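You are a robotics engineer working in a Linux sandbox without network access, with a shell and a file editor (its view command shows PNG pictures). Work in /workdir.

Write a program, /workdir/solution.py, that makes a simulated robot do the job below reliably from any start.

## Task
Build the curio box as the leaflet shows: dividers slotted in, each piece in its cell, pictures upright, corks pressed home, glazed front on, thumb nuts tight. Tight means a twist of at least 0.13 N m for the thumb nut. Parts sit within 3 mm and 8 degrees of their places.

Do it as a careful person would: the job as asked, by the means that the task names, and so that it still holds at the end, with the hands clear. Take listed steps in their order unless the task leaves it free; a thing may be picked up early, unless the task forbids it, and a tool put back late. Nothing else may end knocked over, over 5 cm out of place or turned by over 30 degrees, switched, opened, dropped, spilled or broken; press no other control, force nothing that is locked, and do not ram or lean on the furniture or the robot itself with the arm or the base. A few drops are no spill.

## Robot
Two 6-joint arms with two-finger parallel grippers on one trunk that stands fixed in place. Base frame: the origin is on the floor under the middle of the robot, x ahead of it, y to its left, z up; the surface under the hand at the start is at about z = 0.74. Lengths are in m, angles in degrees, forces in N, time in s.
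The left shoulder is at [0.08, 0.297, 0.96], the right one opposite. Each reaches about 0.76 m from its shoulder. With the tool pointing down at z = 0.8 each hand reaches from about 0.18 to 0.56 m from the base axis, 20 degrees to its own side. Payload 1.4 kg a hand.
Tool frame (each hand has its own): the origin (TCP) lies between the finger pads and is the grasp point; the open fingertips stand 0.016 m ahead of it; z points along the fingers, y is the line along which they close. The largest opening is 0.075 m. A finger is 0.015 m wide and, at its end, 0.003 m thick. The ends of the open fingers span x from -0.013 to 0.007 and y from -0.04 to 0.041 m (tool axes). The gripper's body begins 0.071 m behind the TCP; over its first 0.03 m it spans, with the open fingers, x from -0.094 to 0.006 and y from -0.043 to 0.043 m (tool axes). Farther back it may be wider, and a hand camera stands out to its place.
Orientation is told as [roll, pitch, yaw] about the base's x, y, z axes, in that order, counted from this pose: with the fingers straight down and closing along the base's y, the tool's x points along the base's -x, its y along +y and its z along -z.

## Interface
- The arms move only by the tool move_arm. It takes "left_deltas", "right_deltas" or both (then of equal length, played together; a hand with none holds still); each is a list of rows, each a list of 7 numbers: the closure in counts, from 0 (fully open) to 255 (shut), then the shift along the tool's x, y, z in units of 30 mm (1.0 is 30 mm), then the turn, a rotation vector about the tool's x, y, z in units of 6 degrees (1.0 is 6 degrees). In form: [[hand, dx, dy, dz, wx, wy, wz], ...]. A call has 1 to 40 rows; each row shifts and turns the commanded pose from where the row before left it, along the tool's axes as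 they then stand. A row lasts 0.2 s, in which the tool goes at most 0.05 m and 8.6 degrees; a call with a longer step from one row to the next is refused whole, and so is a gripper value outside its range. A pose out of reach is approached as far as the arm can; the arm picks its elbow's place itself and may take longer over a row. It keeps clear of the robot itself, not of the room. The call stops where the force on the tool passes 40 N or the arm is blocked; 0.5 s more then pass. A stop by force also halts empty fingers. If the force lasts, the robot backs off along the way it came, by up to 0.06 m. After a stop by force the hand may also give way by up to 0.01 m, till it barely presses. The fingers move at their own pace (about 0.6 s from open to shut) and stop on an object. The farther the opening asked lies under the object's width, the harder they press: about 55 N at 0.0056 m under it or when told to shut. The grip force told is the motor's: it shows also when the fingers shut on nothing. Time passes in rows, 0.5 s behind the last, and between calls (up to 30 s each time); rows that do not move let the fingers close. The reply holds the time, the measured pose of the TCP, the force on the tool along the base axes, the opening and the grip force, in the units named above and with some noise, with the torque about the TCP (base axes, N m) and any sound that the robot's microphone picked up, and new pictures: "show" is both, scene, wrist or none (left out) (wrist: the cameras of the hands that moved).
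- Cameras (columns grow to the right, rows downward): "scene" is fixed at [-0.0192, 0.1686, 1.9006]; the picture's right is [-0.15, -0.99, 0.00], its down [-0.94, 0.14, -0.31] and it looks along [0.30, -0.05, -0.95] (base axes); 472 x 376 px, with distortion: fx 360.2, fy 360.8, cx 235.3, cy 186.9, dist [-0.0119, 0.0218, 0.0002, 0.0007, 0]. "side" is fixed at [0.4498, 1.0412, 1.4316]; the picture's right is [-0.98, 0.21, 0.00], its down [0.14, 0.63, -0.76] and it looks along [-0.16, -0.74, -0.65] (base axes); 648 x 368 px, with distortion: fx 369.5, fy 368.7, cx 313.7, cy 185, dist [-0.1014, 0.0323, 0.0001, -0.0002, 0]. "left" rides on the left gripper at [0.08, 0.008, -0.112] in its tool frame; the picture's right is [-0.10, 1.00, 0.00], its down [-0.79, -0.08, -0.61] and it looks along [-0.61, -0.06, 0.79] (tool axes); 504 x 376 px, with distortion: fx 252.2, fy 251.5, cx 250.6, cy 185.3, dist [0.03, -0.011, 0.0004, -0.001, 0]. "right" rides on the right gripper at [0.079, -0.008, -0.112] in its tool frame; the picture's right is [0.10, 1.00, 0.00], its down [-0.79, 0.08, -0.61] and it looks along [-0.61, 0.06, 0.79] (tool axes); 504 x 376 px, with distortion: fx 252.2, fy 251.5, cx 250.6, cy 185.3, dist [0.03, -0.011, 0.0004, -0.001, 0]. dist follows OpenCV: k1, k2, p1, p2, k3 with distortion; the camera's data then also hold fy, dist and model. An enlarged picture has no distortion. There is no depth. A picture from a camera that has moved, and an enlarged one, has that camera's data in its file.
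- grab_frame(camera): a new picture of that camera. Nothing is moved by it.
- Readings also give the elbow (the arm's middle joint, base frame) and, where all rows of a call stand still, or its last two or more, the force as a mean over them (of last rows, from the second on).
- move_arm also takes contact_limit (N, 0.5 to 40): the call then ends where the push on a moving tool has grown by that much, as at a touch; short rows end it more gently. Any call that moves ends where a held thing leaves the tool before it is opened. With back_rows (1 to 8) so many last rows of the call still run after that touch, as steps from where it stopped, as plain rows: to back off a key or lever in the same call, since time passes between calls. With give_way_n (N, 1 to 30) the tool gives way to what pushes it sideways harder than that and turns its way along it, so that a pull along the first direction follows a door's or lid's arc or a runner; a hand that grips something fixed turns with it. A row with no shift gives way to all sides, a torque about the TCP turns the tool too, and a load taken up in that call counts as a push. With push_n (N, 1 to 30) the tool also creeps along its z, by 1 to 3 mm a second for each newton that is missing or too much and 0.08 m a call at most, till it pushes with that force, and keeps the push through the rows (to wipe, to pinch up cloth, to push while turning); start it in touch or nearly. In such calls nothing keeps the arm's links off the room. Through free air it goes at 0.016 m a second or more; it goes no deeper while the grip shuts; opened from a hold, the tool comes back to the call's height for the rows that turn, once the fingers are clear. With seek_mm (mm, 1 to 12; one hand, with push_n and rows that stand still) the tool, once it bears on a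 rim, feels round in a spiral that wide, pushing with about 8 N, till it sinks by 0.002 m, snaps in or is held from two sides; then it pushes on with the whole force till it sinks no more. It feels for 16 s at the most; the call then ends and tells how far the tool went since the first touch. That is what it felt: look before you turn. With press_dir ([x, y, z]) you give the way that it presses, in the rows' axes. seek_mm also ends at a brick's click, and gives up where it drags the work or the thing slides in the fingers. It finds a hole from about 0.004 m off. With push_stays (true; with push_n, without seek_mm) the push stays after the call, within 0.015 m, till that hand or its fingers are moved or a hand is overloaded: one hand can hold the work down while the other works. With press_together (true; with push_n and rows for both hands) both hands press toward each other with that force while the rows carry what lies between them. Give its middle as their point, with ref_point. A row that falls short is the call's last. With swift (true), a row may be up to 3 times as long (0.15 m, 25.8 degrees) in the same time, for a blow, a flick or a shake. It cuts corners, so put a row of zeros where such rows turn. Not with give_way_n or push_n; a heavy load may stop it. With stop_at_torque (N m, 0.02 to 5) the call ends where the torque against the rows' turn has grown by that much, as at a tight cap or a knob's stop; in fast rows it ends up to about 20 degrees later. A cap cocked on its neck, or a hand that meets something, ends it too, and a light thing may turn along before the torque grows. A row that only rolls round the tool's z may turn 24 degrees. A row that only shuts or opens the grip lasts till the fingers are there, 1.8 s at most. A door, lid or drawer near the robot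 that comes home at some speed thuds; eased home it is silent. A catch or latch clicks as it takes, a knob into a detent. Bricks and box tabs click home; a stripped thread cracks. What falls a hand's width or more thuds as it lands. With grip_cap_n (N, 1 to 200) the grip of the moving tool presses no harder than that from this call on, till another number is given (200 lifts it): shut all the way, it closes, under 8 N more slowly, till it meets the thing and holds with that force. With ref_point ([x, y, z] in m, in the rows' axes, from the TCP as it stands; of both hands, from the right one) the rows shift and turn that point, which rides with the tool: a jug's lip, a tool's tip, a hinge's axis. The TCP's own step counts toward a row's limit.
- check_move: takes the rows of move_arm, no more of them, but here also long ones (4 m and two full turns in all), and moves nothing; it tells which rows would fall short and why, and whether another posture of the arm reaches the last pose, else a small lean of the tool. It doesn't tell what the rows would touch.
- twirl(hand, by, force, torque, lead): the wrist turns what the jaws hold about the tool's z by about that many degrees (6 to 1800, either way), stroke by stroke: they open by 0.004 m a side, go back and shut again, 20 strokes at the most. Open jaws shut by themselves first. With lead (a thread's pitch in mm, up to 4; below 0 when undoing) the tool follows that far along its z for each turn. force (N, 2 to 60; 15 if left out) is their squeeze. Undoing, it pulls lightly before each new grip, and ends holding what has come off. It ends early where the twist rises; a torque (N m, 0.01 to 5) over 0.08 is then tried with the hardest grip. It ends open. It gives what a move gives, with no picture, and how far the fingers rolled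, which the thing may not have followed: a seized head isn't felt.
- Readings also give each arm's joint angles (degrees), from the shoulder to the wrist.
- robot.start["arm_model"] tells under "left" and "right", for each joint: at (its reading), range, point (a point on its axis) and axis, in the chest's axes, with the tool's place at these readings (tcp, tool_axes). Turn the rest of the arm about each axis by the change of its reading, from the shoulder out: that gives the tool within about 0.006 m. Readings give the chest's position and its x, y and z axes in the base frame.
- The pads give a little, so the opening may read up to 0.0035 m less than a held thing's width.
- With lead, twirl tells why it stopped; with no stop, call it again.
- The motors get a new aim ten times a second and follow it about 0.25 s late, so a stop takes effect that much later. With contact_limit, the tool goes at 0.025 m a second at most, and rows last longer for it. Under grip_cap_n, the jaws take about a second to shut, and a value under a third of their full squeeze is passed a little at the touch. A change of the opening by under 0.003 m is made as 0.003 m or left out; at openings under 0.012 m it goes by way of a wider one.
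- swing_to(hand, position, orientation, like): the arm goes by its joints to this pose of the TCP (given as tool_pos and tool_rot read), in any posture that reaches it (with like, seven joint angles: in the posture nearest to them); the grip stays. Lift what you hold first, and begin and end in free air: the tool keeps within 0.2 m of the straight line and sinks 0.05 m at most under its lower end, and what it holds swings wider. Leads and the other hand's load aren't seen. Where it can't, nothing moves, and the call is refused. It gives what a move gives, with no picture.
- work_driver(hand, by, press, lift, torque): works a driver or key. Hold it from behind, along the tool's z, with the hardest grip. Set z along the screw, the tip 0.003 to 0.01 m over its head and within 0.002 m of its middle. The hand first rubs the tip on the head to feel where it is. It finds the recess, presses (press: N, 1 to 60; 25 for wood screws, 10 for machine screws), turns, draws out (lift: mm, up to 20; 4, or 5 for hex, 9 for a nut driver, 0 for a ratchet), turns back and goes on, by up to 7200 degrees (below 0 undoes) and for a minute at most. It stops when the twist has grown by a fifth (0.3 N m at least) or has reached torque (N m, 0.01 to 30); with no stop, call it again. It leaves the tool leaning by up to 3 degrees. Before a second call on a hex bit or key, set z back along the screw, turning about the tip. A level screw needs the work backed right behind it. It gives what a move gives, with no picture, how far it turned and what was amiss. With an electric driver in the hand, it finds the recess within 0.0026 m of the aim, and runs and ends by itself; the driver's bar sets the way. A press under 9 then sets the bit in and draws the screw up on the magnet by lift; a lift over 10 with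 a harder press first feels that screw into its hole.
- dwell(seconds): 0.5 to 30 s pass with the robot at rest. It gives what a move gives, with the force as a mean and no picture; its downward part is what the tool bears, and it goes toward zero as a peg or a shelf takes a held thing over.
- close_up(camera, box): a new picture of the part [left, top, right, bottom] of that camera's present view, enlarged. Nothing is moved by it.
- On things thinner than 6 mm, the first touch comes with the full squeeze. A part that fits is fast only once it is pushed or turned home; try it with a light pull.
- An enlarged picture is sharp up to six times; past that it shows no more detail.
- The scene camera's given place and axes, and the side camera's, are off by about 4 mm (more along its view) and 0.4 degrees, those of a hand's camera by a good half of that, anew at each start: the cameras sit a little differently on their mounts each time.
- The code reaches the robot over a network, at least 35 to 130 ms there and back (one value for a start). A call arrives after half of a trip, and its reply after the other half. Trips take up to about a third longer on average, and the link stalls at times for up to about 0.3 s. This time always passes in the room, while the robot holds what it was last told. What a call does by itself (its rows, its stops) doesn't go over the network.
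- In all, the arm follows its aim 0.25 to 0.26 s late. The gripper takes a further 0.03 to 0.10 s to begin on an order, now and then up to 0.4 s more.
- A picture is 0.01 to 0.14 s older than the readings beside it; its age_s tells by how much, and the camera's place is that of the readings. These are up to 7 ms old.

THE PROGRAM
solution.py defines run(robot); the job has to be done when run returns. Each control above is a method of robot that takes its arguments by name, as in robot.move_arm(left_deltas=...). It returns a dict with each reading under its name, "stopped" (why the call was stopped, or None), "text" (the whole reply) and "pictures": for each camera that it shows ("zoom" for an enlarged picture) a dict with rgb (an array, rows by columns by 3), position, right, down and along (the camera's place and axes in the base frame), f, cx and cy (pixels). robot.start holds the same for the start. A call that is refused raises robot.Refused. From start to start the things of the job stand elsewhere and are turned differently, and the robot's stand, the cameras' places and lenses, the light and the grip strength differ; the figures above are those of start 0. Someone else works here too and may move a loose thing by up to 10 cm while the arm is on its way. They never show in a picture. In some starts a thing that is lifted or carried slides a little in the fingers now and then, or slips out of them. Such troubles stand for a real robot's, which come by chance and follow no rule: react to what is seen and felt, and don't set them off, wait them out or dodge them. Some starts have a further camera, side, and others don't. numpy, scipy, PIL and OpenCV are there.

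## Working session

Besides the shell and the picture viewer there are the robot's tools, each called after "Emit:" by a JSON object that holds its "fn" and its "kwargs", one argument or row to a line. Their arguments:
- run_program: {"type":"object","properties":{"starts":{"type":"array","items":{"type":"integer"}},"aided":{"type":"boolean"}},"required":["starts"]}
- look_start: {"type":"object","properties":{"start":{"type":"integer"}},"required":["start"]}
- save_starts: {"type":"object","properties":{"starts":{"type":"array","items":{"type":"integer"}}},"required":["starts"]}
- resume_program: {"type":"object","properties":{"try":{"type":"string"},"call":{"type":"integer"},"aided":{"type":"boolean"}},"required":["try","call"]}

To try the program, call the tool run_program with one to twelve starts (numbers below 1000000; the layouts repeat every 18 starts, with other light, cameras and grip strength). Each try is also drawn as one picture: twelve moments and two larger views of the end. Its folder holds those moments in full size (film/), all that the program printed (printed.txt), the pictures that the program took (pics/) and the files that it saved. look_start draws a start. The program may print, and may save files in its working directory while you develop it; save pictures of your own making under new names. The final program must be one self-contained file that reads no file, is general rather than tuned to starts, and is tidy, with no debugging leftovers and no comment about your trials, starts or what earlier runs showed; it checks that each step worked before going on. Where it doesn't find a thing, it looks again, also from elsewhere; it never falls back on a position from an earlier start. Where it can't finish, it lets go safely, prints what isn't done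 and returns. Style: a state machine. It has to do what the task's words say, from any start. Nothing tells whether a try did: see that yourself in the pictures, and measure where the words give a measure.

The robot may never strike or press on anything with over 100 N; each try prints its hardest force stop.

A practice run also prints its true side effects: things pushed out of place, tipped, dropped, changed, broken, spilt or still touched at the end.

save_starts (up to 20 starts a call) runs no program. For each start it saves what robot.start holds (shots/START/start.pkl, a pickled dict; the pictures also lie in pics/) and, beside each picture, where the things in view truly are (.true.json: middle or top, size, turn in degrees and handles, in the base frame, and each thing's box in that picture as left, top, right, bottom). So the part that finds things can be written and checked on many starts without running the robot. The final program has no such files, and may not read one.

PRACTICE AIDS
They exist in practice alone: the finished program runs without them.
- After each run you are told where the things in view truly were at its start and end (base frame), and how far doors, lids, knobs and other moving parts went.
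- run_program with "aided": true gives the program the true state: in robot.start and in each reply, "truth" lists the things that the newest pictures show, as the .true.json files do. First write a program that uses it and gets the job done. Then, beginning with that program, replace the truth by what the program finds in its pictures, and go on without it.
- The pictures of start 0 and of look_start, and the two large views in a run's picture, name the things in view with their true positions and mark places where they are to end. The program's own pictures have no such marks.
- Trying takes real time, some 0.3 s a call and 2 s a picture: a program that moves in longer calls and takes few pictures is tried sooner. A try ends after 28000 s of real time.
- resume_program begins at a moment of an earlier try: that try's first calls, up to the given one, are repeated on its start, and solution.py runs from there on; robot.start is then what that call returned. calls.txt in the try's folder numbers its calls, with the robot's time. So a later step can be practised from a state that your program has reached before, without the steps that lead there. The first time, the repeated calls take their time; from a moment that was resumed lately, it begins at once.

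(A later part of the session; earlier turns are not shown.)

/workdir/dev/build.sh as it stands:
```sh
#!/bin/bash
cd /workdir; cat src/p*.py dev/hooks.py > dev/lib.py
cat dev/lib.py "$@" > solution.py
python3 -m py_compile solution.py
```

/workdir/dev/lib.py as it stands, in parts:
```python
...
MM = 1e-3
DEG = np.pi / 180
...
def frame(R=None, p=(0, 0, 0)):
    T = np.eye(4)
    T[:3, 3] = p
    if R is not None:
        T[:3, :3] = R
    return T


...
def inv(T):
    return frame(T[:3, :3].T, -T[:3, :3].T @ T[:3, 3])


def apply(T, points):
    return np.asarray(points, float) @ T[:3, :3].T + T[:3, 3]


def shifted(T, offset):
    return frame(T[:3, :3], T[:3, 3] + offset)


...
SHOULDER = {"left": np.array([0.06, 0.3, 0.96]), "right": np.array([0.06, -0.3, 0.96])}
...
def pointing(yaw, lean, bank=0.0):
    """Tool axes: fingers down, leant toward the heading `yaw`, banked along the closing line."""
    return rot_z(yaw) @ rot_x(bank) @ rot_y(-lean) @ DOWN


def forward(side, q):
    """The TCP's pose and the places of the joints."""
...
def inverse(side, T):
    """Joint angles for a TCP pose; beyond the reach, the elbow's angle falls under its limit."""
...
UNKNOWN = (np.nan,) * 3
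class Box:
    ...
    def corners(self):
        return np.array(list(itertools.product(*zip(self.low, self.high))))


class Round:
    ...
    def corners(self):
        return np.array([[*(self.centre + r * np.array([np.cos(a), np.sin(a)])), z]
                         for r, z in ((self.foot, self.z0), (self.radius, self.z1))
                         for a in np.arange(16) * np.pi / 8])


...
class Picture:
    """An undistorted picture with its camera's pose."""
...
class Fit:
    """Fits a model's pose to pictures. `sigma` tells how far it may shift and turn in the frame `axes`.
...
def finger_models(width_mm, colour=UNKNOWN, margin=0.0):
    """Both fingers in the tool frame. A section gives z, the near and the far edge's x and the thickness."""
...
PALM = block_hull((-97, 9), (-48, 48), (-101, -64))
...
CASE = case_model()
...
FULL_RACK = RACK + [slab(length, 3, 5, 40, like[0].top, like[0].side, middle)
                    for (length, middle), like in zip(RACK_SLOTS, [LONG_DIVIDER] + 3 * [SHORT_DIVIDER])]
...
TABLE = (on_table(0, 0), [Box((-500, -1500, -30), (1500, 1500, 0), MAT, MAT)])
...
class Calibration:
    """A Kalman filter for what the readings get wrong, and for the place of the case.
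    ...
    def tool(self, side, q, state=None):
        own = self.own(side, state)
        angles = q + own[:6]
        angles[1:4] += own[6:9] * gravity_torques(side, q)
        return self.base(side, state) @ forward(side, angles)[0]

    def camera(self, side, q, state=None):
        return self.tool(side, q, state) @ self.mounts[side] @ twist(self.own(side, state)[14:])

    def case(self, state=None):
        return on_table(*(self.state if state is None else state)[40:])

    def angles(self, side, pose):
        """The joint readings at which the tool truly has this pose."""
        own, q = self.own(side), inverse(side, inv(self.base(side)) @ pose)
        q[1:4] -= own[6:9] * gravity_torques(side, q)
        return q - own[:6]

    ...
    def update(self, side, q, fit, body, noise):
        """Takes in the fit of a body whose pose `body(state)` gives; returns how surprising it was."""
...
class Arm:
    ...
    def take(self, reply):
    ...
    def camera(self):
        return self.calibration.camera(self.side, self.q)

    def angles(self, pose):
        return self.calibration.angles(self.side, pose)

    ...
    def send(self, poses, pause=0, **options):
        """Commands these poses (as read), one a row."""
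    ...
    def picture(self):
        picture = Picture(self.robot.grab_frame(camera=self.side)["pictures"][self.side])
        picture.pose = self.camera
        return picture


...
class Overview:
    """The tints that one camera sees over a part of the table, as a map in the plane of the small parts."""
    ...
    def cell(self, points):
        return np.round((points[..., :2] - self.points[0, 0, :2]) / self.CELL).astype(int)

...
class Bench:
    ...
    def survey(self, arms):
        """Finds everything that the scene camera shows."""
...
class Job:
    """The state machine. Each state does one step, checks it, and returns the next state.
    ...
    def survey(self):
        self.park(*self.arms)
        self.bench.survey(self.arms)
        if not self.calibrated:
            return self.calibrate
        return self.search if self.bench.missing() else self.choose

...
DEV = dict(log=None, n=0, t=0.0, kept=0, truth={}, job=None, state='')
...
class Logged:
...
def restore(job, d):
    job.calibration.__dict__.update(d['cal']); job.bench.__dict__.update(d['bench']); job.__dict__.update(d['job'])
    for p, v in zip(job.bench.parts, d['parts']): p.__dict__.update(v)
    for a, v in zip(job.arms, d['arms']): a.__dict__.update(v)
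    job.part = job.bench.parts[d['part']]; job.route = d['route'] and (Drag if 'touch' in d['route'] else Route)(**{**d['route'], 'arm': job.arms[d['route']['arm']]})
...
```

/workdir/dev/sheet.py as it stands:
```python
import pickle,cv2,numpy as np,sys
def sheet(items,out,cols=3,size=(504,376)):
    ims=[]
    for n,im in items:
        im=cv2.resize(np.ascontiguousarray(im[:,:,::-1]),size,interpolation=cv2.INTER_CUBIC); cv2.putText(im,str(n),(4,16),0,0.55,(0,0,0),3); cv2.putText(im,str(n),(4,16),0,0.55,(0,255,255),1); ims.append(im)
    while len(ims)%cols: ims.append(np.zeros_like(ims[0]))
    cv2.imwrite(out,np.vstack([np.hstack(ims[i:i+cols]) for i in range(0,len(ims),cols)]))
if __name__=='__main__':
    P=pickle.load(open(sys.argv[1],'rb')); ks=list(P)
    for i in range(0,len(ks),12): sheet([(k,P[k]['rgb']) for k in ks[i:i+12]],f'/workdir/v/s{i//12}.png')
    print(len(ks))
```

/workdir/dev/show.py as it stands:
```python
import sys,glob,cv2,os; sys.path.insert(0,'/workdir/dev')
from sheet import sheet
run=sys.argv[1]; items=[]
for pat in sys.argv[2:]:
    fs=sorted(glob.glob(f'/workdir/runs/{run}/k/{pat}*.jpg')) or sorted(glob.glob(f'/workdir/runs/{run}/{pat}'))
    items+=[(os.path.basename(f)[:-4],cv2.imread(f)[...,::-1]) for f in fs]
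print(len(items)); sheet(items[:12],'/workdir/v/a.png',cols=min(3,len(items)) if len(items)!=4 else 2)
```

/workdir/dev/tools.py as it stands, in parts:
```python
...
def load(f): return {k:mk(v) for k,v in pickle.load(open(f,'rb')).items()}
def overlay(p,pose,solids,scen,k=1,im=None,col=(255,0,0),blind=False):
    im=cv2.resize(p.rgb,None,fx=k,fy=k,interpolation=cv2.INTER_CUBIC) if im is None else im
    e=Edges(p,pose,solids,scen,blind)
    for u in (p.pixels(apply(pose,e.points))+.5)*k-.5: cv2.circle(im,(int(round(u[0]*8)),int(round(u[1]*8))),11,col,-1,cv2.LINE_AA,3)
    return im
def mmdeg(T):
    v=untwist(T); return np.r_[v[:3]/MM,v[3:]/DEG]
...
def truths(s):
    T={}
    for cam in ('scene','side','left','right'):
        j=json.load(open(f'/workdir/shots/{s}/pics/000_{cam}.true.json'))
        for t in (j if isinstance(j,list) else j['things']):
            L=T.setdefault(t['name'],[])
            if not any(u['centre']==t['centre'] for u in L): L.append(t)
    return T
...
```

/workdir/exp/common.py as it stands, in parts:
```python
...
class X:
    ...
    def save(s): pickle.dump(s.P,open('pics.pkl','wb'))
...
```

View /workdir/v/a.png

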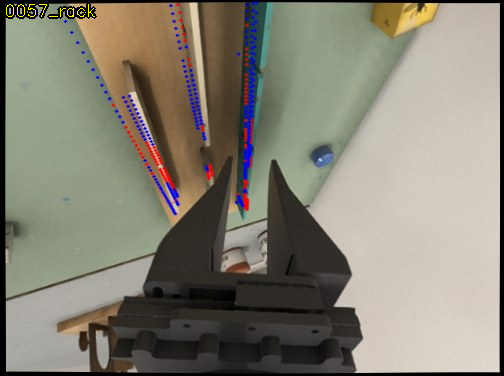

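```bash
cd /workdir; ls runs/036_start16/pics | head -50 | tr '\n' ' '; cat runs/036_start16/pics/$(ls runs/036_start16/pics | grep zoom.json | head -1); head -30 runs/036_start16/log.txt | cut -c1-220; grep -l "class Replay" dev/*.py; head -12 runs/036_start16/calls.txt
```

```text
000_left.json 000_left.png 000_right.json 000_right.png 000_scene.json 000_scene.png 000_side.json 000_side.png 004_scene.json 004_scene.png 005_zoom.json 005_zoom.png 006_zoom.json 006_zoom.png 007_zoom.json 007_zoom.png 008_zoom.json 008_zoom.png 009_zoom.json 009_zoom.png 010_zoom.json 010_zoom.png 011_zoom.json 011_zoom.png 012_zoom.json 012_zoom.png 013_zoom.json 013_zoom.png 014_zoom.json 014_zoom.png 015_zoom.json 015_zoom.png 016_zoom.json 016_zoom.png 017_zoom.json 017_zoom.png 020_left.json 020_left.png 022_left.json 022_left.png 025_left.json 025_left.png 028_left.json 028_left.png 031_left.json 031_left.png 033_left.json 033_left.png 036_left.json 036_left.png {"position": [0.6446, 0.0536, 1.9264], "right": [-0.2582, 0.9661, 0.0], "down": [0.9362, 0.2502, -0.2469], "along": [-0.2385, -0.0637, -0.969], "f": 1531.4, "cx": 218.7, "cy": 10.9, "age_s": 0.05}== survey long divider call 0 t 0 cpu 1 mem 106
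find_case 0.85 0.90 [0.3 -1.9 -8.0 | 0.0 0.0 0.4] [0.3 -1.9 -8.0 | 0.0 0.0 0.4]
assign 15 () [0.7 0.8 0.9]
== calibrate long divider call 16 t 6 cpu 5 mem 249
  view 0 0.86 678 [1.1 -4.0 1.4 | -2.4 0.7 2.8]
  fingers 0.68 [3.0 3.1 -1.5 | 0.0 -0.0 -0.0]
  view 1 0.77 497 [2.0 -0.7 2.8 | 0.1 -0.1 -0.5]
  fingers 0.92 [-0.1 0.5 -0.2 | -0.0 -0.0 -0.0]
  view 2 0.82 517 [1.5 -0.9 -2.7 | 0.6 -0.3 0.6]
  fingers 0.62 [-0.1 -0.1 0.4 | 0.0 -0.0 -0.0]
  view 3 0.80 508 [0.0 0.2 -0.1 | 0.1 0.0 -0.0]
  fingers 0.85 [-0.1 -0.0 0.3 | 0.0 -0.0 -0.0]
  view 4 0.80 517 [0.3 -1.7 -1.1 | 0.2 0.0 -0.3]
  fingers 0.79 [-0.3 0.1 0.5 | 0.0 -0.0 -0.0]
  view 5 0.82 554 [0.6 0.9 0.5 | 0.0 -0.1 0.1]
  fingers 0.57 [0.1 0.1 -0.1 | -0.0 -0.0 0.0]
  view 6 0.83 512 [-0.7 1.2 0.9 | -0.1 -0.1 0.3]
  fingers 0.81 [-0.0 -0.1 0.0 | -0.0 -0.0 0.0]
  view 0 0.84 323 [3.1 -6.8 8.7 | -1.4 4.8 1.2]
  fingers 0.75 [-5.0 1.1 1.7 | -0.0 -0.0 0.0]
  view 1 0.88 428 [-0.2 1.0 2.0 | -0.3 -0.1 -0.1]
  fingers 0.83 [-0.5 0.1 0.7 | 0.0 -0.0 -0.0]
  view 2 0.49 284 [10.1 15.6 7.9 | -3.3 1.2 0.4]
    kept k/0037_view
  view 2 0.82 582 [0.9 0.2 -3.0 | -0.5 -0.0 0.0]
  fingers 0.93 [-0.3 0.1 0.8 | 0.0 -0.0 -0.0]
  view 3 0.85 518 [0.4 1.0 -0.5 | -0.0 -0.0 0.0]
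  fingers 0.74 [-0.4 -0.0 0.6 | -0.0 -0.0 0.0]
  view 4 0.88 568 [-0.8 -0.8 0.1 | 0.2 -0.2 0.1]
  fingers 0.83 [-0.3 0.1 0.7 | 0.0 -0.0 -0.0]
1 2.9 s move_arm
2 5.5 s move_arm
3 5.5 s grab_frame
4 6.5 s close_up
5 6.7 s close_up
6 6.7 s close_up
7 6.8 s close_up
8 6.8 s close_up
9 6.9 s close_up
10 6.9 s close_up
11 7.0 s close_up
12 7.0 s close_up
```

```bash
cd /workdir/dev; cat > replay.py <<'E'
from tools import *
from PIL import Image
def picdata(f):
    d=json.load(open(f[:-4]+'.json')); d['rgb']=np.array(Image.open(f).convert('RGB')); return d
class Replay:
    def __init__(s,run,first=1):
        s.start=pickle.load(open('/workdir/shots/0/start.pkl','rb')); s.files=[f for f in sorted(glob.glob(f'/workdir/runs/{run}/pics/*.png'),key=lambda f:int(os.path.basename(f).split('_')[0])) if int(os.path.basename(f).split('_')[0])>=first]
    def grab_frame(s,camera):
        f=s.files.pop(0); assert camera in f,f; return {'pictures':{camera:picdata(f)}}
    def close_up(s,camera,box):
        f=s.files.pop(0); assert 'zoom' in f,f; return {'pictures':{'zoom':picdata(f)}}
def surveyed(run,first=1):
    job=Job(Replay(run,first)); DEV['job']=job; DEV['log']=sys.stdout
    for a in job.arms: a.q=inverse(a.side,frame(pointing(np.sign(SHOULDER[a.side][1])*80*DEG,0),(.1,np.sign(SHOULDER[a.side][1])*.55,1)))
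    return job
E
cat > t55.py <<'E'
from replay import *
import lib
job=surveyed('036_start16'); b=job.bench; views=[]
old=lib.Overview.find_large
def spy(s,solids,turns):
    r=old(s,solids,turns); print(len(solids),r[0],mmdeg(r[1]))
    if solids is FULL_RACK: views.append((s,s.seen.copy(),r[1]))
    return r
lib.Overview.find_large=spy
b.survey(job.arms)
v,seen,pose=views[0]
im=np.clip(v.tints*300+128,0,255).astype(np.uint8); im[~seen]//=3
for s in FULL_RACK:
    c=apply(pose,s.corners()); c=v.cell(v.eye+(c-v.eye)*(v.LEVEL-v.eye[2])/(c[:,2:]-v.eye[2])); cv2.polylines(im,[cv2.convexHull(c[:,::-1].astype(np.int32))],1,(0,0,255))
cv2.imwrite('../v/a.png',cv2.resize(im[200:,:500],None,fx=2,fy=2))
print(mmdeg(b.fix)); print([ (t['centre'],t['yaw']) for k,v in truths(16).items() if 'divider' in k for t in v])
E
python3 t55.py; grep -n "calibrated" ../runs/036_start16/log.txt | cut -c1-330; grep -n "rack" ../runs/036_start16/log.txt | head -4
```

```text
28 0.8501715660095215 [489.   27.7 740.    0.    0.  -85. ]
find_case 0.85 0.90 [0.3 -1.9 -8.0 | 0.0 0.0 0.4] [0.3 -1.9 -8.0 | 0.0 0.0 0.4]
5 0.8690561652183533 [ 609.  -317.3  740.     0.     0.   -89. ]
11 0.9135280251502991 [444.  356.2 740.    0.    0.   93. ]
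1 0.9682736992835999 [594.  189.7 740.    0.    0.    0. ]
assign 15 () [0.7 0.8 0.9]
[-0.2 -0.1  8.1 -0.   0.   0. ]
[([0.642, -0.321, 0.762], -89.0), ([0.607, -0.242, 0.762], -89.0), ([0.609, -0.402, 0.762], -89.0), ([0.574, -0.322, 0.762], -89.0)]
41:calibrated [-6.8 0.9 0.0 | 0.0 0.0 1.8] [41.3 2.9 4.3 -12.2 57.7 -48.9 0.2 -0.0 7.3 -6.5 6.9 1.8 15.4 -7.4 -2.2 1.5 3.1 -0.4 -1.1 0.6] [64.8 -36.7 26.2 -85.0 -0.6 22.7 -0.1 3.3 -14.2 6.1 -9.9 4.8 -43.5 -4.2 0.7 -4.0 -4.5 -8.7 -16.8 -5.5]
45:  rack 0.21 357 [0.7 10.9 0.5 | 0.0 -0.0 3.1]
46:    kept k/0057_rack
53:  rack 0.23 349 [-0.2 11.2 0.5 | -0.0 -0.0 2.5]
54:    kept k/0076_rack
```

View /workdir/v/a.png

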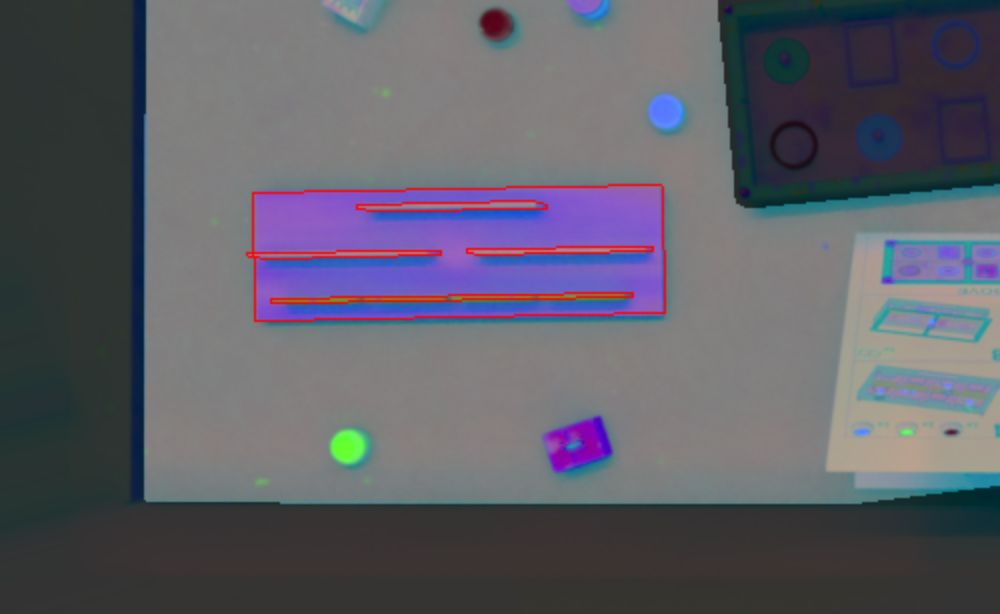

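```bash
cd /workdir; sed -n 29,44p runs/036_start16/log.txt | cut -c1-330; sed -n 1,22p runs/036_start16/moves.txt | cut -c1-200; for r in runs/036_start*/ runs/033_start*/; do echo $r $(grep calibrated $r/log.txt | cut -c12-330); done; cd dev; python3 show.py 036_start16 0037 0045 0047 0051
```

```text
  view 4 0.88 568 [-0.8 -0.8 0.1 | 0.2 -0.2 0.1]
  fingers 0.83 [-0.3 0.1 0.7 | 0.0 -0.0 -0.0]
  view 5 0.18 433 [-0.6 -12.1 0.2 | 2.2 0.2 2.8]
    kept k/0045_view
  view 5 0.16 408 [-4.6 8.6 6.1 | -0.4 -2.0 -0.4]
    kept k/0047_view
  view 5 0.86 495 [1.0 0.7 0.5 | -0.3 0.3 -0.0]
  fingers 0.68 [-0.4 0.0 0.7 | -0.0 -0.0 0.0]
  view 6 0.20 715 [-6.7 2.1 -8.3 | -1.3 -3.7 -0.6]
    kept k/0051_view
  view 6 0.77 372 [-1.7 34.9 -3.2 | -1.0 0.0 1.1]
  fingers 0.72 [-1.8 -1.8 1.0 | 0.0 -0.0 -0.0]
calibrated [-6.8 0.9 0.0 | 0.0 0.0 1.8] [41.3 2.9 4.3 -12.2 57.7 -48.9 0.2 -0.0 7.3 -6.5 6.9 1.8 15.4 -7.4 -2.2 1.5 3.1 -0.4 -1.1 0.6] [64.8 -36.7 26.2 -85.0 -0.6 22.7 -0.1 3.3 -14.2 6.1 -9.9 4.8 -43.5 -4.2 0.7 -4.0 -4.5 -8.7 -16.8 -5.5]
== choose long divider call 53 t 81 cpu 11 mem 249
  route [653.7 -304.9] (11.22 right False 20.00 -36.01 24.00)
== approach long divider call 54 t 81 cpu 12 mem 249
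1 r 11 c0  p [100.8 -550.8 262.3] lag [-0.7 0.4 -1.1] q [-80.6 5.3 0.0 93.9 80.2 90.1 -0.4] F [0.2 -1.3 0.5] w 74.9 0.0
2 l 10 c0  p [100.0 550.5 261.9] lag [0.1 -0.1 -0.7] q [-80.6 5.2 0.0 94.1 80.2 90.2 -1.0] F [-0.5 -4.4 -3.1] w 74.9 0.1
17 l 21 c0  p [452.2 50.4 111.3] lag [1.9 -0.2 -1.7] q [32.5 37.9 0.0 83.6 38.2 90.0 0.0] F [-3.7 2.9 0.1] w 74.9 0.0
19 l 7 c0  p [421.5 173.6 100.8] lag [-1.3 0.6 2.1] q [16.9 9.9 0.0 138.2 -8.1 72.4 -54.7] F [2.3 -0.6 1.4] w 74.9 0.1
21 l 19 c0  p [457.6 46.1 79.9] lag [0.7 -0.7 -2.3] q [43.1 70.0 0.0 37.1 84.4 134.5 74.1] F [-3.0 3.5 0.4] w 74.9 0.0
23 l 22 c0  p [505.4 186.8 97.2] lag [0.4 -0.4 3.4] q [6.1 52.5 0.0 63.0 72.1 53.2 -102.6] F [0.7 -0.1 0.2] w 74.9 0.1
25 l 25 c0  p [376.0 46.4 102.7] lag [0.5 -0.1 0.2] q [49.4 20.7 0.0 119.8 16.9 130.4 82.5] F [1.4 -1.5 -0.4] w 74.9 0.1
27 l 17 c0  p [483.3 84.0 93.3] lag [0.2 -0.7 -2.3] q [31.3 63.3 0.0 42.0 74.8 92.4 -39.6] F [-7.3 3.1 0.3] w 74.9 0.1
29 l 9 c0  p [478.9 193.6 95.4] lag [0.4 0.0 0.4] q [4.5 30.3 0.0 104.5 33.5 50.5 -103.8] F [3.8 -0.1 -1.0] w 74.9 0.1
31 l 24 c0  p [92.2 545.3 255.4] lag [-1.2 1.1 1.7] q [-79.5 5.3 0.0 95.9 80.1 93.6 -3.4] F [-0.5 -3.3 -2.7] w 74.9 0.0
32 r 24 c0  p [456.1 1.5 114.2] lag [-0.8 -0.1 -4.8] q [37.1 44.8 0.0 71.1 43.1 89.2 -0.5] F [2.4 1.9 0.8] w 74.9 0.1
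34 r 7 c0  p [432.5 -131.5 87.5] lag [0.6 0.8 1.0] q [20.4 18.5 0.0 127.8 -2.1 69.0 -50.4] F [-2.2 0.7 0.3] w 74.9 0.1
36 r 6 c0  p [516.7 -137.2 101.5] lag [5.4 0.8 3.9] q [10.7 68.0 0.0 34.0 89.0 49.3 -97.5] F [9.9 0.5 -0.1] w 74.9 0.2
38 r 19 c0  p [376.8 95.0 101.4] lag [0.9 -0.4 -3.7] q [60.9 64.1 0.0 42.3 68.7 131.2 48.4] F [-2.5 -7.7 -1.0] w 74.9 0.0
40 r 7 c0  p [385.1 -9.4 88.1] lag [1.4 -2.0 0.8] q [50.0 28.5 0.0 109.8 20.9 125.7 82.0] F [3.0 4.7 -1.8] w 74.9 0.0
42 r 23 c0  p [494.0 -144.9 95.5] lag [1.2 0.0 -2.6] q [9.5 38.5 0.0 91.1 41.4 47.0 -99.1] F [-2.1 -0.4 0.8] w 74.9 0.0
44 r 7 c0  p [466.3 50.5 79.8] lag [4.5 4.4 1.8] q [39.2 73.4 0.0 23.8 70.8 77.4 -30.3] F [-3.8 -3.2 0.8] w 74.9 0.1
46 r 8 c0  p [391.8 -85.1 87.5] lag [-0.0 1.0 1.0] q [40.5 18.4 0.0 127.9 -2.7 105.8 -9.3] F [2.0 1.4 -0.9] w 74.9 0.0
48 r 6 c0  p [438.4 18.5 73.1] lag [0.8 0.8 -0.5] q [32.8 38.1 0.0 101.0 4.2 70.6 10.5] F [-4.5 -2.4 0.8] w 74.9 0.0
50 r 11 c0  p [459.2 23.7 76.2] lag [4.4 4.0 7.1] q [40.0 75.0 0.0 21.2 83.3 107.2 72.5] F [0.4 -0.3 0.2] w 74.9 0.1
52 r 4 c0  p [373.7 109.3 96.7] lag [3.7 -3.2 -4.5] q [60.3 46.3 0.0 76.6 42.6 128.8 94.9] F [0.9 -0.1 -0.3] w 74.9 0.0
55 r 1 c178 200 p [373.0 106.8 96.4] lag [4.4 -0.7 -4.2] q [60.4 46.2 0.0 76.7 43.0 129.0 95.0] F [-3.5 -7.0 0.2] w 23.2 0.0
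runs/036_start1/ [0.4 3.8 0.0 | 0.0 0.0 -0.2] [-11.9 -16.2 14.5 -152.6 5.3 -65.5 0.2 1.8 7.9 -15.9 1.9 1.7 -1.7 -5.5 -1.7 -1.6 0.5 0.3 -2.9 -3.6] [-18.2 -6.9 -2.0 -8.8 -12.3 -19.2 0.3 0.2 7.4 5.6 -0.8 0.8 -9.3 3.1 -0.2 -0.7 -1.0 -5.5 3.6 2.9]
runs/036_start12/ [0.9 -4.3 0.0 | 0.0 0.0 -0.1] [-16.6 8.1 -12.6 59.9 -22.4 -67.7 1.9 -1.0 12.0 -0.8 1.7 -4.8 -1.8 -22.8 -0.9 1.6 2.0 5.8 -0.6 0.9] [-5.8 0.6 13.8 66.9 -8.9 -54.6 0.5 0.7 5.3 8.5 -1.5 -2.1 -7.2 -15.5 1.1 1.7 2.4 -3.9 4.9 0.3]
runs/036_start13/
runs/036_start16/ [-6.8 0.9 0.0 | 0.0 0.0 1.8] [41.3 2.9 4.3 -12.2 57.7 -48.9 0.2 -0.0 7.3 -6.5 6.9 1.8 15.4 -7.4 -2.2 1.5 3.1 -0.4 -1.1 0.6] [64.8 -36.7 26.2 -85.0 -0.6 22.7 -0.1 3.3 -14.2 6.1 -9.9 4.8 -43.5 -4.2 0.7 -4.0 -4.5 -8.7 -16.8 -5.5]
runs/036_start17/ [1.8 -12.4 0.0 | 0.0 0.0 0.2] [-6.0 -2.5 5.1 96.3 4.1 -72.9 0.5 -0.0 4.7 18.9 2.7 -4.3 -8.2 -3.4 -1.8 -0.0 2.8 -1.3 3.2 3.1] [15.6 -8.1 0.0 28.4 51.6 -27.1 0.5 0.3 5.4 3.1 -1.9 -0.5 -4.3 1.1 -0.1 -0.9 -1.6 -2.9 0.5 -0.9]
runs/036_start3/ [-5.3 -4.9 0.0 | 0.0 0.0 -0.2] [-8.4 -9.3 3.6 36.8 -27.4 14.8 0.3 0.5 7.3 4.4 -1.0 -0.5 10.9 3.1 2.3 0.8 -0.2 -2.0 5.2 2.9] [2.2 -0.2 12.0 19.3 -6.1 17.9 0.5 0.5 9.4 3.2 -1.6 0.1 -7.5 -13.8 1.2 1.3 0.5 3.2 0.6 -0.8]
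runs/036_start5/ [-10.6 -2.6 0.0 | 0.0 0.0 -0.2] [-4.9 3.3 -1.1 25.7 -0.7 45.5 0.5 0.0 4.8 3.2 -1.3 -3.1 1.7 -13.5 0.6 -0.0 2.4 0.2 0.2 1.0] [-20.6 -4.5 4.7 27.4 -45.2 68.0 0.5 0.7 7.2 1.1 -3.4 1.4 -15.6 -2.8 0.3 -1.1 -0.5 1.0 -0.6 -0.1]
runs/036_start6/
runs/036_start7/ [6.9 -0.5 0.0 | 0.0 0.0 0.4] [10.5 -3.5 9.7 6.1 13.6 -37.7 0.1 0.5 7.8 -0.9 2.5 0.3 -0.2 -1.7 -0.1 1.2 -1.9 2.6 0.6 1.9] [-3.7 -3.6 2.9 22.3 -31.7 -22.4 0.2 0.5 9.3 3.0 0.5 -0.2 -15.8 -4.9 0.5 -1.7 2.6 -1.0 4.9 2.8]
runs/036_start9/ [1.8 0.3 0.0 | 0.0 0.0 0.5] [-6.3 -7.6 -2.7 -16.4 -30.9 -11.6 0.5 0.6 7.2 -5.9 -0.7 -0.1 3.4 0.1 -0.9 -2.2 -0.9 2.9 -1.8 -0.6] [5.8 1.3 5.0 20.9 1.9 -15.5 0.5 0.6 5.1 5.6 1.5 -0.7 -9.2 -14.8 -0.6 -0.9 -0.1 -0.9 0.5 0.7]
runs/033_start10/ [10.8 -3.7 0.0 | 0.0 0.0 0.5] [8.7 3.4 8.5 -11.7 -2.0 30.8 0.3 0.7 10.4 -0.6 -0.5 2.9 5.3 -7.9 0.8 1.8 1.4 0.0 1.5 1.3] [-0.9 -2.9 5.8 9.2 -13.5 -74.4 0.4 0.7 8.9 7.2 5.2 -0.2 -6.0 -8.3 -0.7 -0.4 4.3 1.2 3.7 2.5]
runs/033_start11/ [-0.2 -2.7 0.0 | 0.0 0.0 0.4] [0.2 -3.8 7.3 17.7 -10.5 15.4 0.2 0.7 8.4 1.7 -1.0 0.9 3.3 -1.4 1.7 1.5 1.5 -1.5 2.3 1.4] [-0.6 -1.2 5.9 22.3 -14.6 -49.6 0.4 0.4 7.9 3.1 0.9 0.7 -13.8 -11.2 0.8 -0.4 -0.2 -0.6 0.4 -0.5]
runs/033_start13/ [2.1 -2.8 0.0 | 0.0 0.0 0.2] [-8.9 2.3 9.0 -25.7 -53.5 1.6 0.3 0.6 8.6 -3.2 -2.9 1.5 2.5 -11.5 -1.7 -2.8 -0.3 -0.6 1.3 0.8] [5.9 5.2 3.4 -13.8 23.3 55.2 0.6 1.0 7.6 -1.8 1.9 0.0 -3.3 -20.7 -3.2 -0.1 1.3 -0.1 -2.7 -0.5]
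runs/033_start6/ [0.2 -0.6 0.0 | 0.0 0.0 1.0] [16.8 -4.2 7.6 52.2 31.1 17.1 0.2 0.6 9.3 16.8 1.9 -0.9 3.2 -1.0 -1.2 0.9 -2.6 -0.7 -1.1 0.5] [12.0 -1.9 -1.8 -100.2 -4.9 -13.3 0.8 0.5 6.0 -15.8 -1.8 3.4 -16.7 -13.5 1.2 -1.7 6.9 -1.2 0.3 -0.6]
4
```

View /workdir/v/a.png

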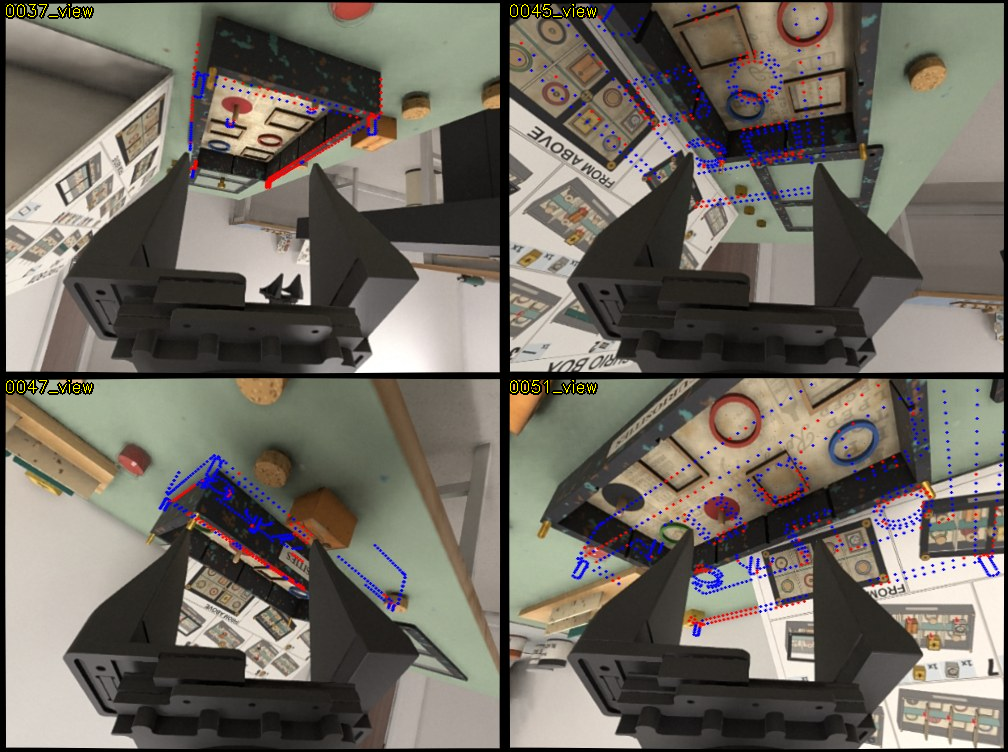

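```bash
cd /workdir/dev; cat > t56.py <<'E'
from replay import *
run='036_start16'
d=pickle.load(open(f'../runs/{run}/k/0045_view.pkl','rb')); cal=Calibration(); cal.__dict__.update(d['job']['cal']); DEV['log']=sys.stdout
for n in ('0037','0045','0047','0051'):
    d=pickle.load(open(f'../runs/{run}/k/{n}_view.pkl','rb')); a=d['job']['arms'][1]
    print(n,mmdeg(inv(a['reading']@cal.mounts['right'])@d['told']),[(t['centre'],t['yaw']) for t in d['truth'].get('black curio case',[])])
for f in sorted(glob.glob(f'../runs/{run}/pics/0[3-6]*_right.png')):
    p=Picture(picdata(f)); q=inverse('right',p.told@inv(cal.mounts['right'])); p.pose=cal.camera('right',q); tool=cal.tool('right',q)
    best=max((Fit([p],shifted(cal.case(),[dx,dy,0]),CASE,[TABLE,(tool,finger_models(75,UNKNOWN,1.5)+[PALM])],[.02]*3+[.1]*3,axes=tool,reach=30,rounds=(8,6,4,3,2,2)) for dx in (-.03,0,.03) for dy in (-.03,0,.03)),key=lambda f:f.score)
    print(f[-13:],round(best.score,2),mmdeg(inv(cal.case())@best.pose),q/DEG,json.load(open(f[:-4]+'.json'))['age_s'])
E
python3 t56.py; sed -n 30,54p ../runs/036_start16/calls.txt | tr '\n' ';'
```

```text
0037 [ 0.1 -0.8  0.4  0.  -0.1  0.1] [([0.485, 0.021, 0.769], -84.0)]
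0045 [ 0.6 -0.7  0.5  0.1  0.1  0.1] [([0.485, 0.021, 0.769], -84.0)]
0047 [ 0.5 -1.2 -0.1 -0.  -0.   0. ] [([0.485, 0.021, 0.769], -84.0)]
0051 [-0.3 -0.9  0.8  0.1 -0.1 -0.1] [([0.485, 0.021, 0.769], -84.0)]
041_right.png 0.9 [ 0.9  0.3 -0.4 -0.  -0.  -0.1] [37.1 44.8 71.1 43.1 -0.8 -0.5] 0.022
043_right.png 0.88 [ 0.1 -0.3 -0.5 -0.   0.   0.2] [ 20.4  18.5 127.8  -2.2 -21.  -50.4] 0.036
045_right.png 0.51 [  9.4 -22.5 -13.6  -1.7  -1.6   1.5] [ 10.7  68.   34.2  88.8 -40.7 -97.4] 0.029
048_right.png 0.82 [-0.8 -0.6 -0.5 -0.1  0.1  0.2] [60.9 64.2 42.2 68.7 41.1 48.4] 0.034
050_right.png 0.85 [-0.9  0.4  0.2  0.1  0.1 -0.1] [ 49.9  28.5 109.8  20.7  35.7  82.1] 0.035
053_right.png 0.88 [-0.2  0.4  0.6 -0.   0.2 -0. ] [  9.4  38.5  91.1  41.4 -43.1 -99.1] 0.027
055_right.png 0.33 [ 31.  -31.2 -13.2  -1.   -3.5   0. ] [ 39.3  73.5  24.1  70.7 -12.6 -30.3] 0.034
057_right.png 0.88 [-25.   31.   39.5   3.8   2.9   0.2] [ 40.5  18.4 128.2  -3.   15.8  -9.2] 0.031
060_right.png 0.86 [-0.7 -1.  -0.8 -0.3  0.1  0.2] [ 32.7  38.1 101.    4.1 -19.4  10.5] 0.035
062_right.png 0.32 [ 12.7 -36.9 -15.9  -4.2   0.6  -0.3] [40.  75.1 21.3 83.3 17.2 72.5] 0.046
064_right.png 0.78 [-27.   19.7  15.7   0.8   1.3  -0.1] [60.3 46.2 76.7 42.5 38.7 94.9] 0.016
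069_right.png 0.0 [ 26.8 -32.9   0.    0.    0.   -0. ] [ 1.9 57.7 58.2 46.5 19.  92.8] 0.014
30 40.5 s grab_frame;31 46.2 s move_arm;32 51.9 s move_arm;33 51.9 s grab_frame;34 54.2 s move_arm;35 54.3 s grab_frame;36 56.5 s move_arm;37 56.5 s grab_frame;38 61.7 s move_arm;39 61.7 s grab_frame;40 64.0 s move_arm;41 64.0 s grab_frame;42 69.6 s move_arm;43 69.6 s grab_frame;44 71.8 s move_arm;45 71.9 s grab_frame;46 74.2 s move_arm;47 74.2 s grab_frame;48 76.2 s move_arm;49 76.2 s grab_frame;50 79.2 s move_arm;51 79.3 s grab_frame;52 80.8 s move_arm;53 80.9 s grab_frame;54 81.1 s grab_frame;
```

```bash
cd /workdir/dev; cat > t56.py <<'E'
from replay import *
run='036_start16'
d=pickle.load(open(f'../runs/{run}/k/0045_view.pkl','rb')); cal=Calibration(); cal.__dict__.update(d['job']['cal']); DEV['log']=sys.stdout
rng=np.random.default_rng(0); ims=[]
for n in (43,45,53,55,57,62,64):
    f=f'../runs/{run}/pics/{n:03d}_right.png'
    p=Picture(picdata(f)); q=inverse('right',p.told@inv(cal.mounts['right'])); p.pose=cal.camera('right',q); tool=cal.tool('right',q)
    sc=[TABLE,(tool,finger_models(75,UNKNOWN,1.5)+[PALM])]; best=None
    for k in range(60):
        f=Fit([p],shifted(cal.case(),rng.normal(size=3)*.03*(k>0)),CASE,sc,[.02]*3+[.1]*3,axes=tool,reach=40,rounds=(8,6,4,3,2,2))
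        if best is None or f.score>best.score: best=f
        if best.score>.75: break
    true=cal.case()@inv(best.pose)@tool
    print(n,round(best.score,2),'tool err',(true[:3,3]-tool[:3,3])/MM,'dq',(cal.angles('right',true)-q)/DEG,'q',q/DEG)
    ims.append(overlay(p,cal.case(),CASE,sc))
from PIL import Image
ims+=[ims[0]*0]
Image.fromarray(np.vstack([np.hstack(ims[:4]),np.hstack(ims[4:8])])).save('../v/a.png')
E
python3 t56.py
```

```text
43 0.88 tool err [-0.2  0.4  0.6] dq [ 0.1 -0.1  0.  -0.   0.2  0.2] q [ 20.4  18.5 127.8  -2.2 -21.  -50.4]
45 0.81 tool err [18.6  3.2 23. ] dq [-0.1  0.5 -6.5  0.9  0.1 -0.2] q [ 10.7  68.   34.2  88.8 -40.7 -97.4]
53 0.88 tool err [-0.4  0.  -0.1] dq [ 0.1 -0.1  0.2 -0.1  0.2  0. ] q [  9.4  38.5  91.1  41.4 -43.1 -99.1]
55 0.77 tool err [17.1 14.6 33.9] dq [ -0.    2.  -11.    2.8  -0.1  -0.1] q [ 39.3  73.5  24.1  70.7 -12.6 -30.3]
57 0.88 tool err [-24.8 -23.7 -24.7] dq [-0.1 -0.1  5.3 -0.4  0.2 -0.1] q [ 40.5  18.4 128.2  -3.   15.8  -9.2]
62 0.58 tool err [19.7 34.2 21.3] dq [  2.5   2.4 -17.4  14.3   4.2   4.2] q [40.  75.1 21.3 83.3 17.2 72.5]
64 0.77 tool err [-15.8 -26.8 -15.9] dq [ 0.1 -4.1 10.8 -5.1  0.1  0. ] q [60.3 46.2 76.7 42.5 38.7 94.9]
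```

View /workdir/v/a.png

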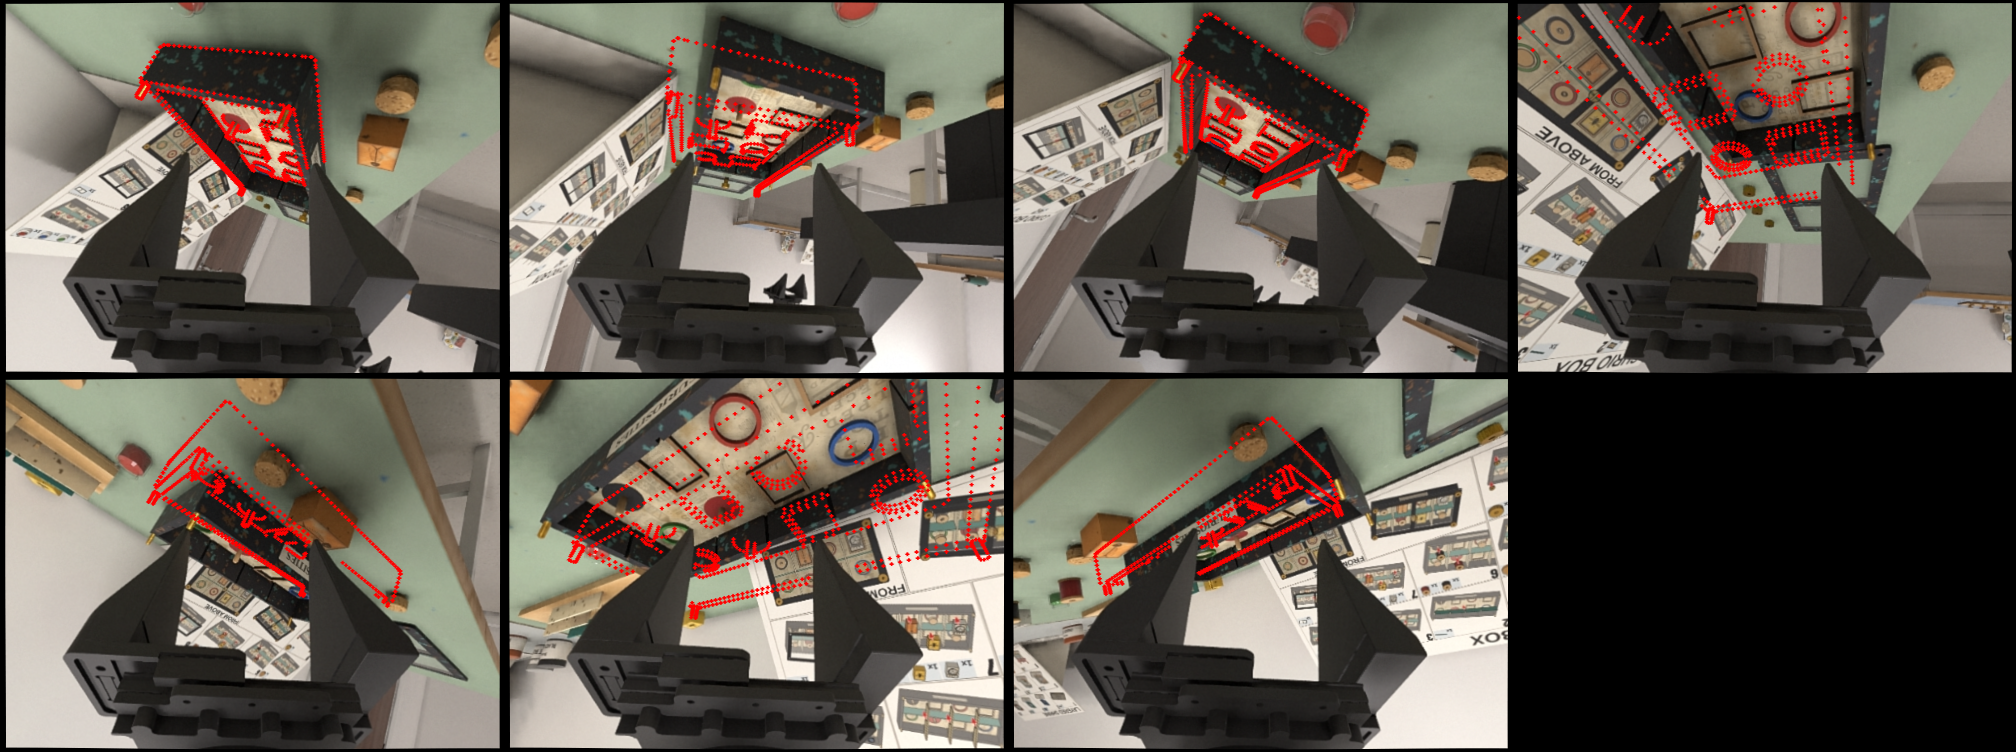

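```bash
cd /workdir; cat > exp/e21.py <<'E'

def run(robot):
    robot=Logged(robot); job=Job(robot); DEV['job']=job
    d=pickle.load(open('/workdir/runs/036_start16/k/0045_view.pkl','rb')); restore(job,d['job']); A=job.arms[1]; cal=job.calibration; rng=np.random.default_rng(0)
    def shots(tag,n=4):
        P=[]
        for k in range(n):
            if k: A.take(robot.dwell(seconds=.5*k))
            P.append((DEV['t'],A.picture(),A.pose,A.q.copy(),A.reply['right_joint angles']))
        for t,p,tool,q,jr in P:
            sc=[TABLE,(tool,finger_models(75,UNKNOWN,1.5)+[PALM])]; best=None
            for k in range(25):
                f=Fit([p],shifted(cal.case(),rng.normal(size=3)*.03*(k>0)),CASE,sc,[.02]*3+[.1]*3,axes=tool,reach=40,rounds=(8,6,4,3,2,2))
                if best is None or f.score>best.score: best=f
                if best.score>.72: break
            true=cal.case()@inv(best.pose)@tool
            print(tag,round(t,1),round(best.score,2),'err',(true[:3,3]-tool[:3,3])/MM,'dq',(cal.angles('right',true)-q)/DEG,'q',q/DEG)
    shots('as is')
    a=np.array([39.3,73.5,24.1,70.7,-12.6,-30.3])*DEG; b=np.array([40.5,18.4,128.2,-3,15.8,-9.2])*DEG
    for n in (8,16,30):
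        for p,q in ((a,b),(b,a)):
            A.send([forward('right',p+(q-p)*(k+1)/n)[0] for k in range(n)]); shots(f'rows {n}',3 if n==8 else 2)
E
bash dev/build.sh exp/e21.py; echo '{}' > dev/config.json
```

```text
(no output)
```

Emit:
{"fn": "resume_program", "kwargs": {
  "try": "036_start16",
  "call": 44
}}

```text
start 16: the program crashed; ended at 82 s after 8 calls; force stops 0; side effects: none; picture: runs/037_start16/film.png
truly, at the start (base frame, m): black curio case middle [0.485, 0.021, 0.769], turned -84.0 degrees; long divider middle [0.642, -0.321, 0.762], turned -89.0 degrees; short divider middle [0.607, -0.242, 0.762], turned -89.0 degrees; short divider middle [0.609, -0.402, 0.762], turned -89.0 degrees; short divider middle [0.574, -0.322, 0.762], turned -89.0 degrees; red pigment jar middle [0.501, -0.167, 0.751], turned -129.0 degrees; blue pigment jar middle [0.753, -0.404, 0.751], turned 83.0 degrees; green pigment jar middle [0.437, -0.294, 0.751], turned -27.0 degrees; red cotton reel middle [0.418, -0.225, 0.755], turned -122.0 degrees; black cotton reel middle [0.389, -0.337, 0.755], turned -178.0 degrees; fish picture block middle [0.365, -0.052, 0.753], turned 10.0 degrees; bee picture block middle [0.751, -0.232, 0.753], turned -161.0 degrees; watch picture block middle [0.414, -0.399, 0.753], turned -118.0 degrees; glazed front middle [0.44, 0.349, 0.753], turned -86.0 degrees; cork stopper middle [0.362, 0.105, 0.748], turned 36.0 degrees; cork stopper middle [0.37, -0.108, 0.748], turned 19.0 degrees
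truly, at the end (base frame, m): black curio case middle [0.485, 0.021, 0.769], turned -84.0 degrees; long divider middle [0.642, -0.321, 0.762], turned -89.0 degrees; short divider middle [0.607, -0.242, 0.762], turned -89.0 degrees; short divider middle [0.609, -0.402, 0.762], turned -89.0 degrees; short divider middle [0.574, -0.322, 0.762], turned -89.0 degrees; red pigment jar middle [0.501, -0.167, 0.751], turned -129.0 degrees; blue pigment jar middle [0.753, -0.404, 0.751], turned 83.0 degrees; green pigment jar middle [0.437, -0.294, 0.751], turned -27.0 degrees; red cotton reel middle [0.418, -0.225, 0.755], turned -122.0 degrees; black cotton reel middle [0.389, -0.337, 0.755], turned -178.0 degrees; fish picture block middle [0.365, -0.052, 0.753], turned 10.0 degrees; bee picture block middle [0.751, -0.232, 0.753], turned -161.0 degrees; watch picture block middle [0.414, -0.399, 0.753], turned -118.0 degrees; glazed front middle [0.44, 0.349, 0.753], turned -86.0 degrees; cork stopper middle [0.362, 0.105, 0.748], turned 36.0 degrees; cork stopper middle [0.37, -0.108, 0.748], turned 19.0 degrees
as is 71.8 0.59 err [23.4 17.6 25.6] dq [ -1.2   3.1 -11.9   2.6  -3.9  -1.9] q [ 39.3  73.4  24.   70.7 -12.5 -30.3]
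as is 73.0 0.79 err [1.3 0.7 6.3] dq [-0.  -4.1  6.9 -4.3  0.  -0.1] q [ 39.3  74.1  23.   70.5 -12.6 -30.4]
as is 74.5 0.88 err [-3.9 -4.1 -1.2] dq [ 0.  -4.9 10.  -5.1  0.2 -0.1] q [ 39.3  74.2  23.1  70.7 -12.7 -30.3]
as is 76.6 0.88 err [-4.  -4.1 -1.3] dq [ 0.  -4.9 10.  -5.2  0.2 -0.1] q [ 39.3  74.1  23.2  70.7 -12.7 -30.4]
Traceback (most recent call last):
  File "solution.py", line 2366, in run
    A.send([forward('right',p+(q-p)*(k+1)/n)[0] for k in range(n)]); shots(f'rows {n}',3 if n==8 else 2)
    ~~~~~~^^^^^^^^^^^^^^^^^^^^^^^^^^^^^^^^^^^^^^^^^^^^^^^^^^^^^^^^^
  File "solution.py", line 752, in send
    raise Trouble(f"the {self.side} arm stopped: {self.reply['stopped'] or 'it fell short'}")
<run_path>.Trouble: the right arm stopped: stopped in row 8 (right hand): the arm was blocked; the commanded pose is now the measured one
```

```bash
cd /workdir; python3 - <<'E'
s=open('exp/e21.py').read()
s=s.replace("    shots('as is')\n","    A.take(robot.dwell(seconds=2))\n")
s=s.replace("a=np.array([39.3,73.5,24.1,70.7,-12.6,-30.3])*DEG;","a=np.array([39.3,71,30,67.5,-12.6,-30.3])*DEG; A.send([forward('right',a)[0]],pause=5);")
s=s.replace("for n in (8,16,30):","for n in (36,24,16,12):").replace("3 if n==8 else 2","3")
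s=s.replace("'dq',(cal.angles('right',true)-q)/DEG,'q',q/DEG","'elbow',round(q[2]/DEG,1)")
open('exp/e21.py','w').write(s)
E
bash dev/build.sh exp/e21.py
```

```text
(no output)
```

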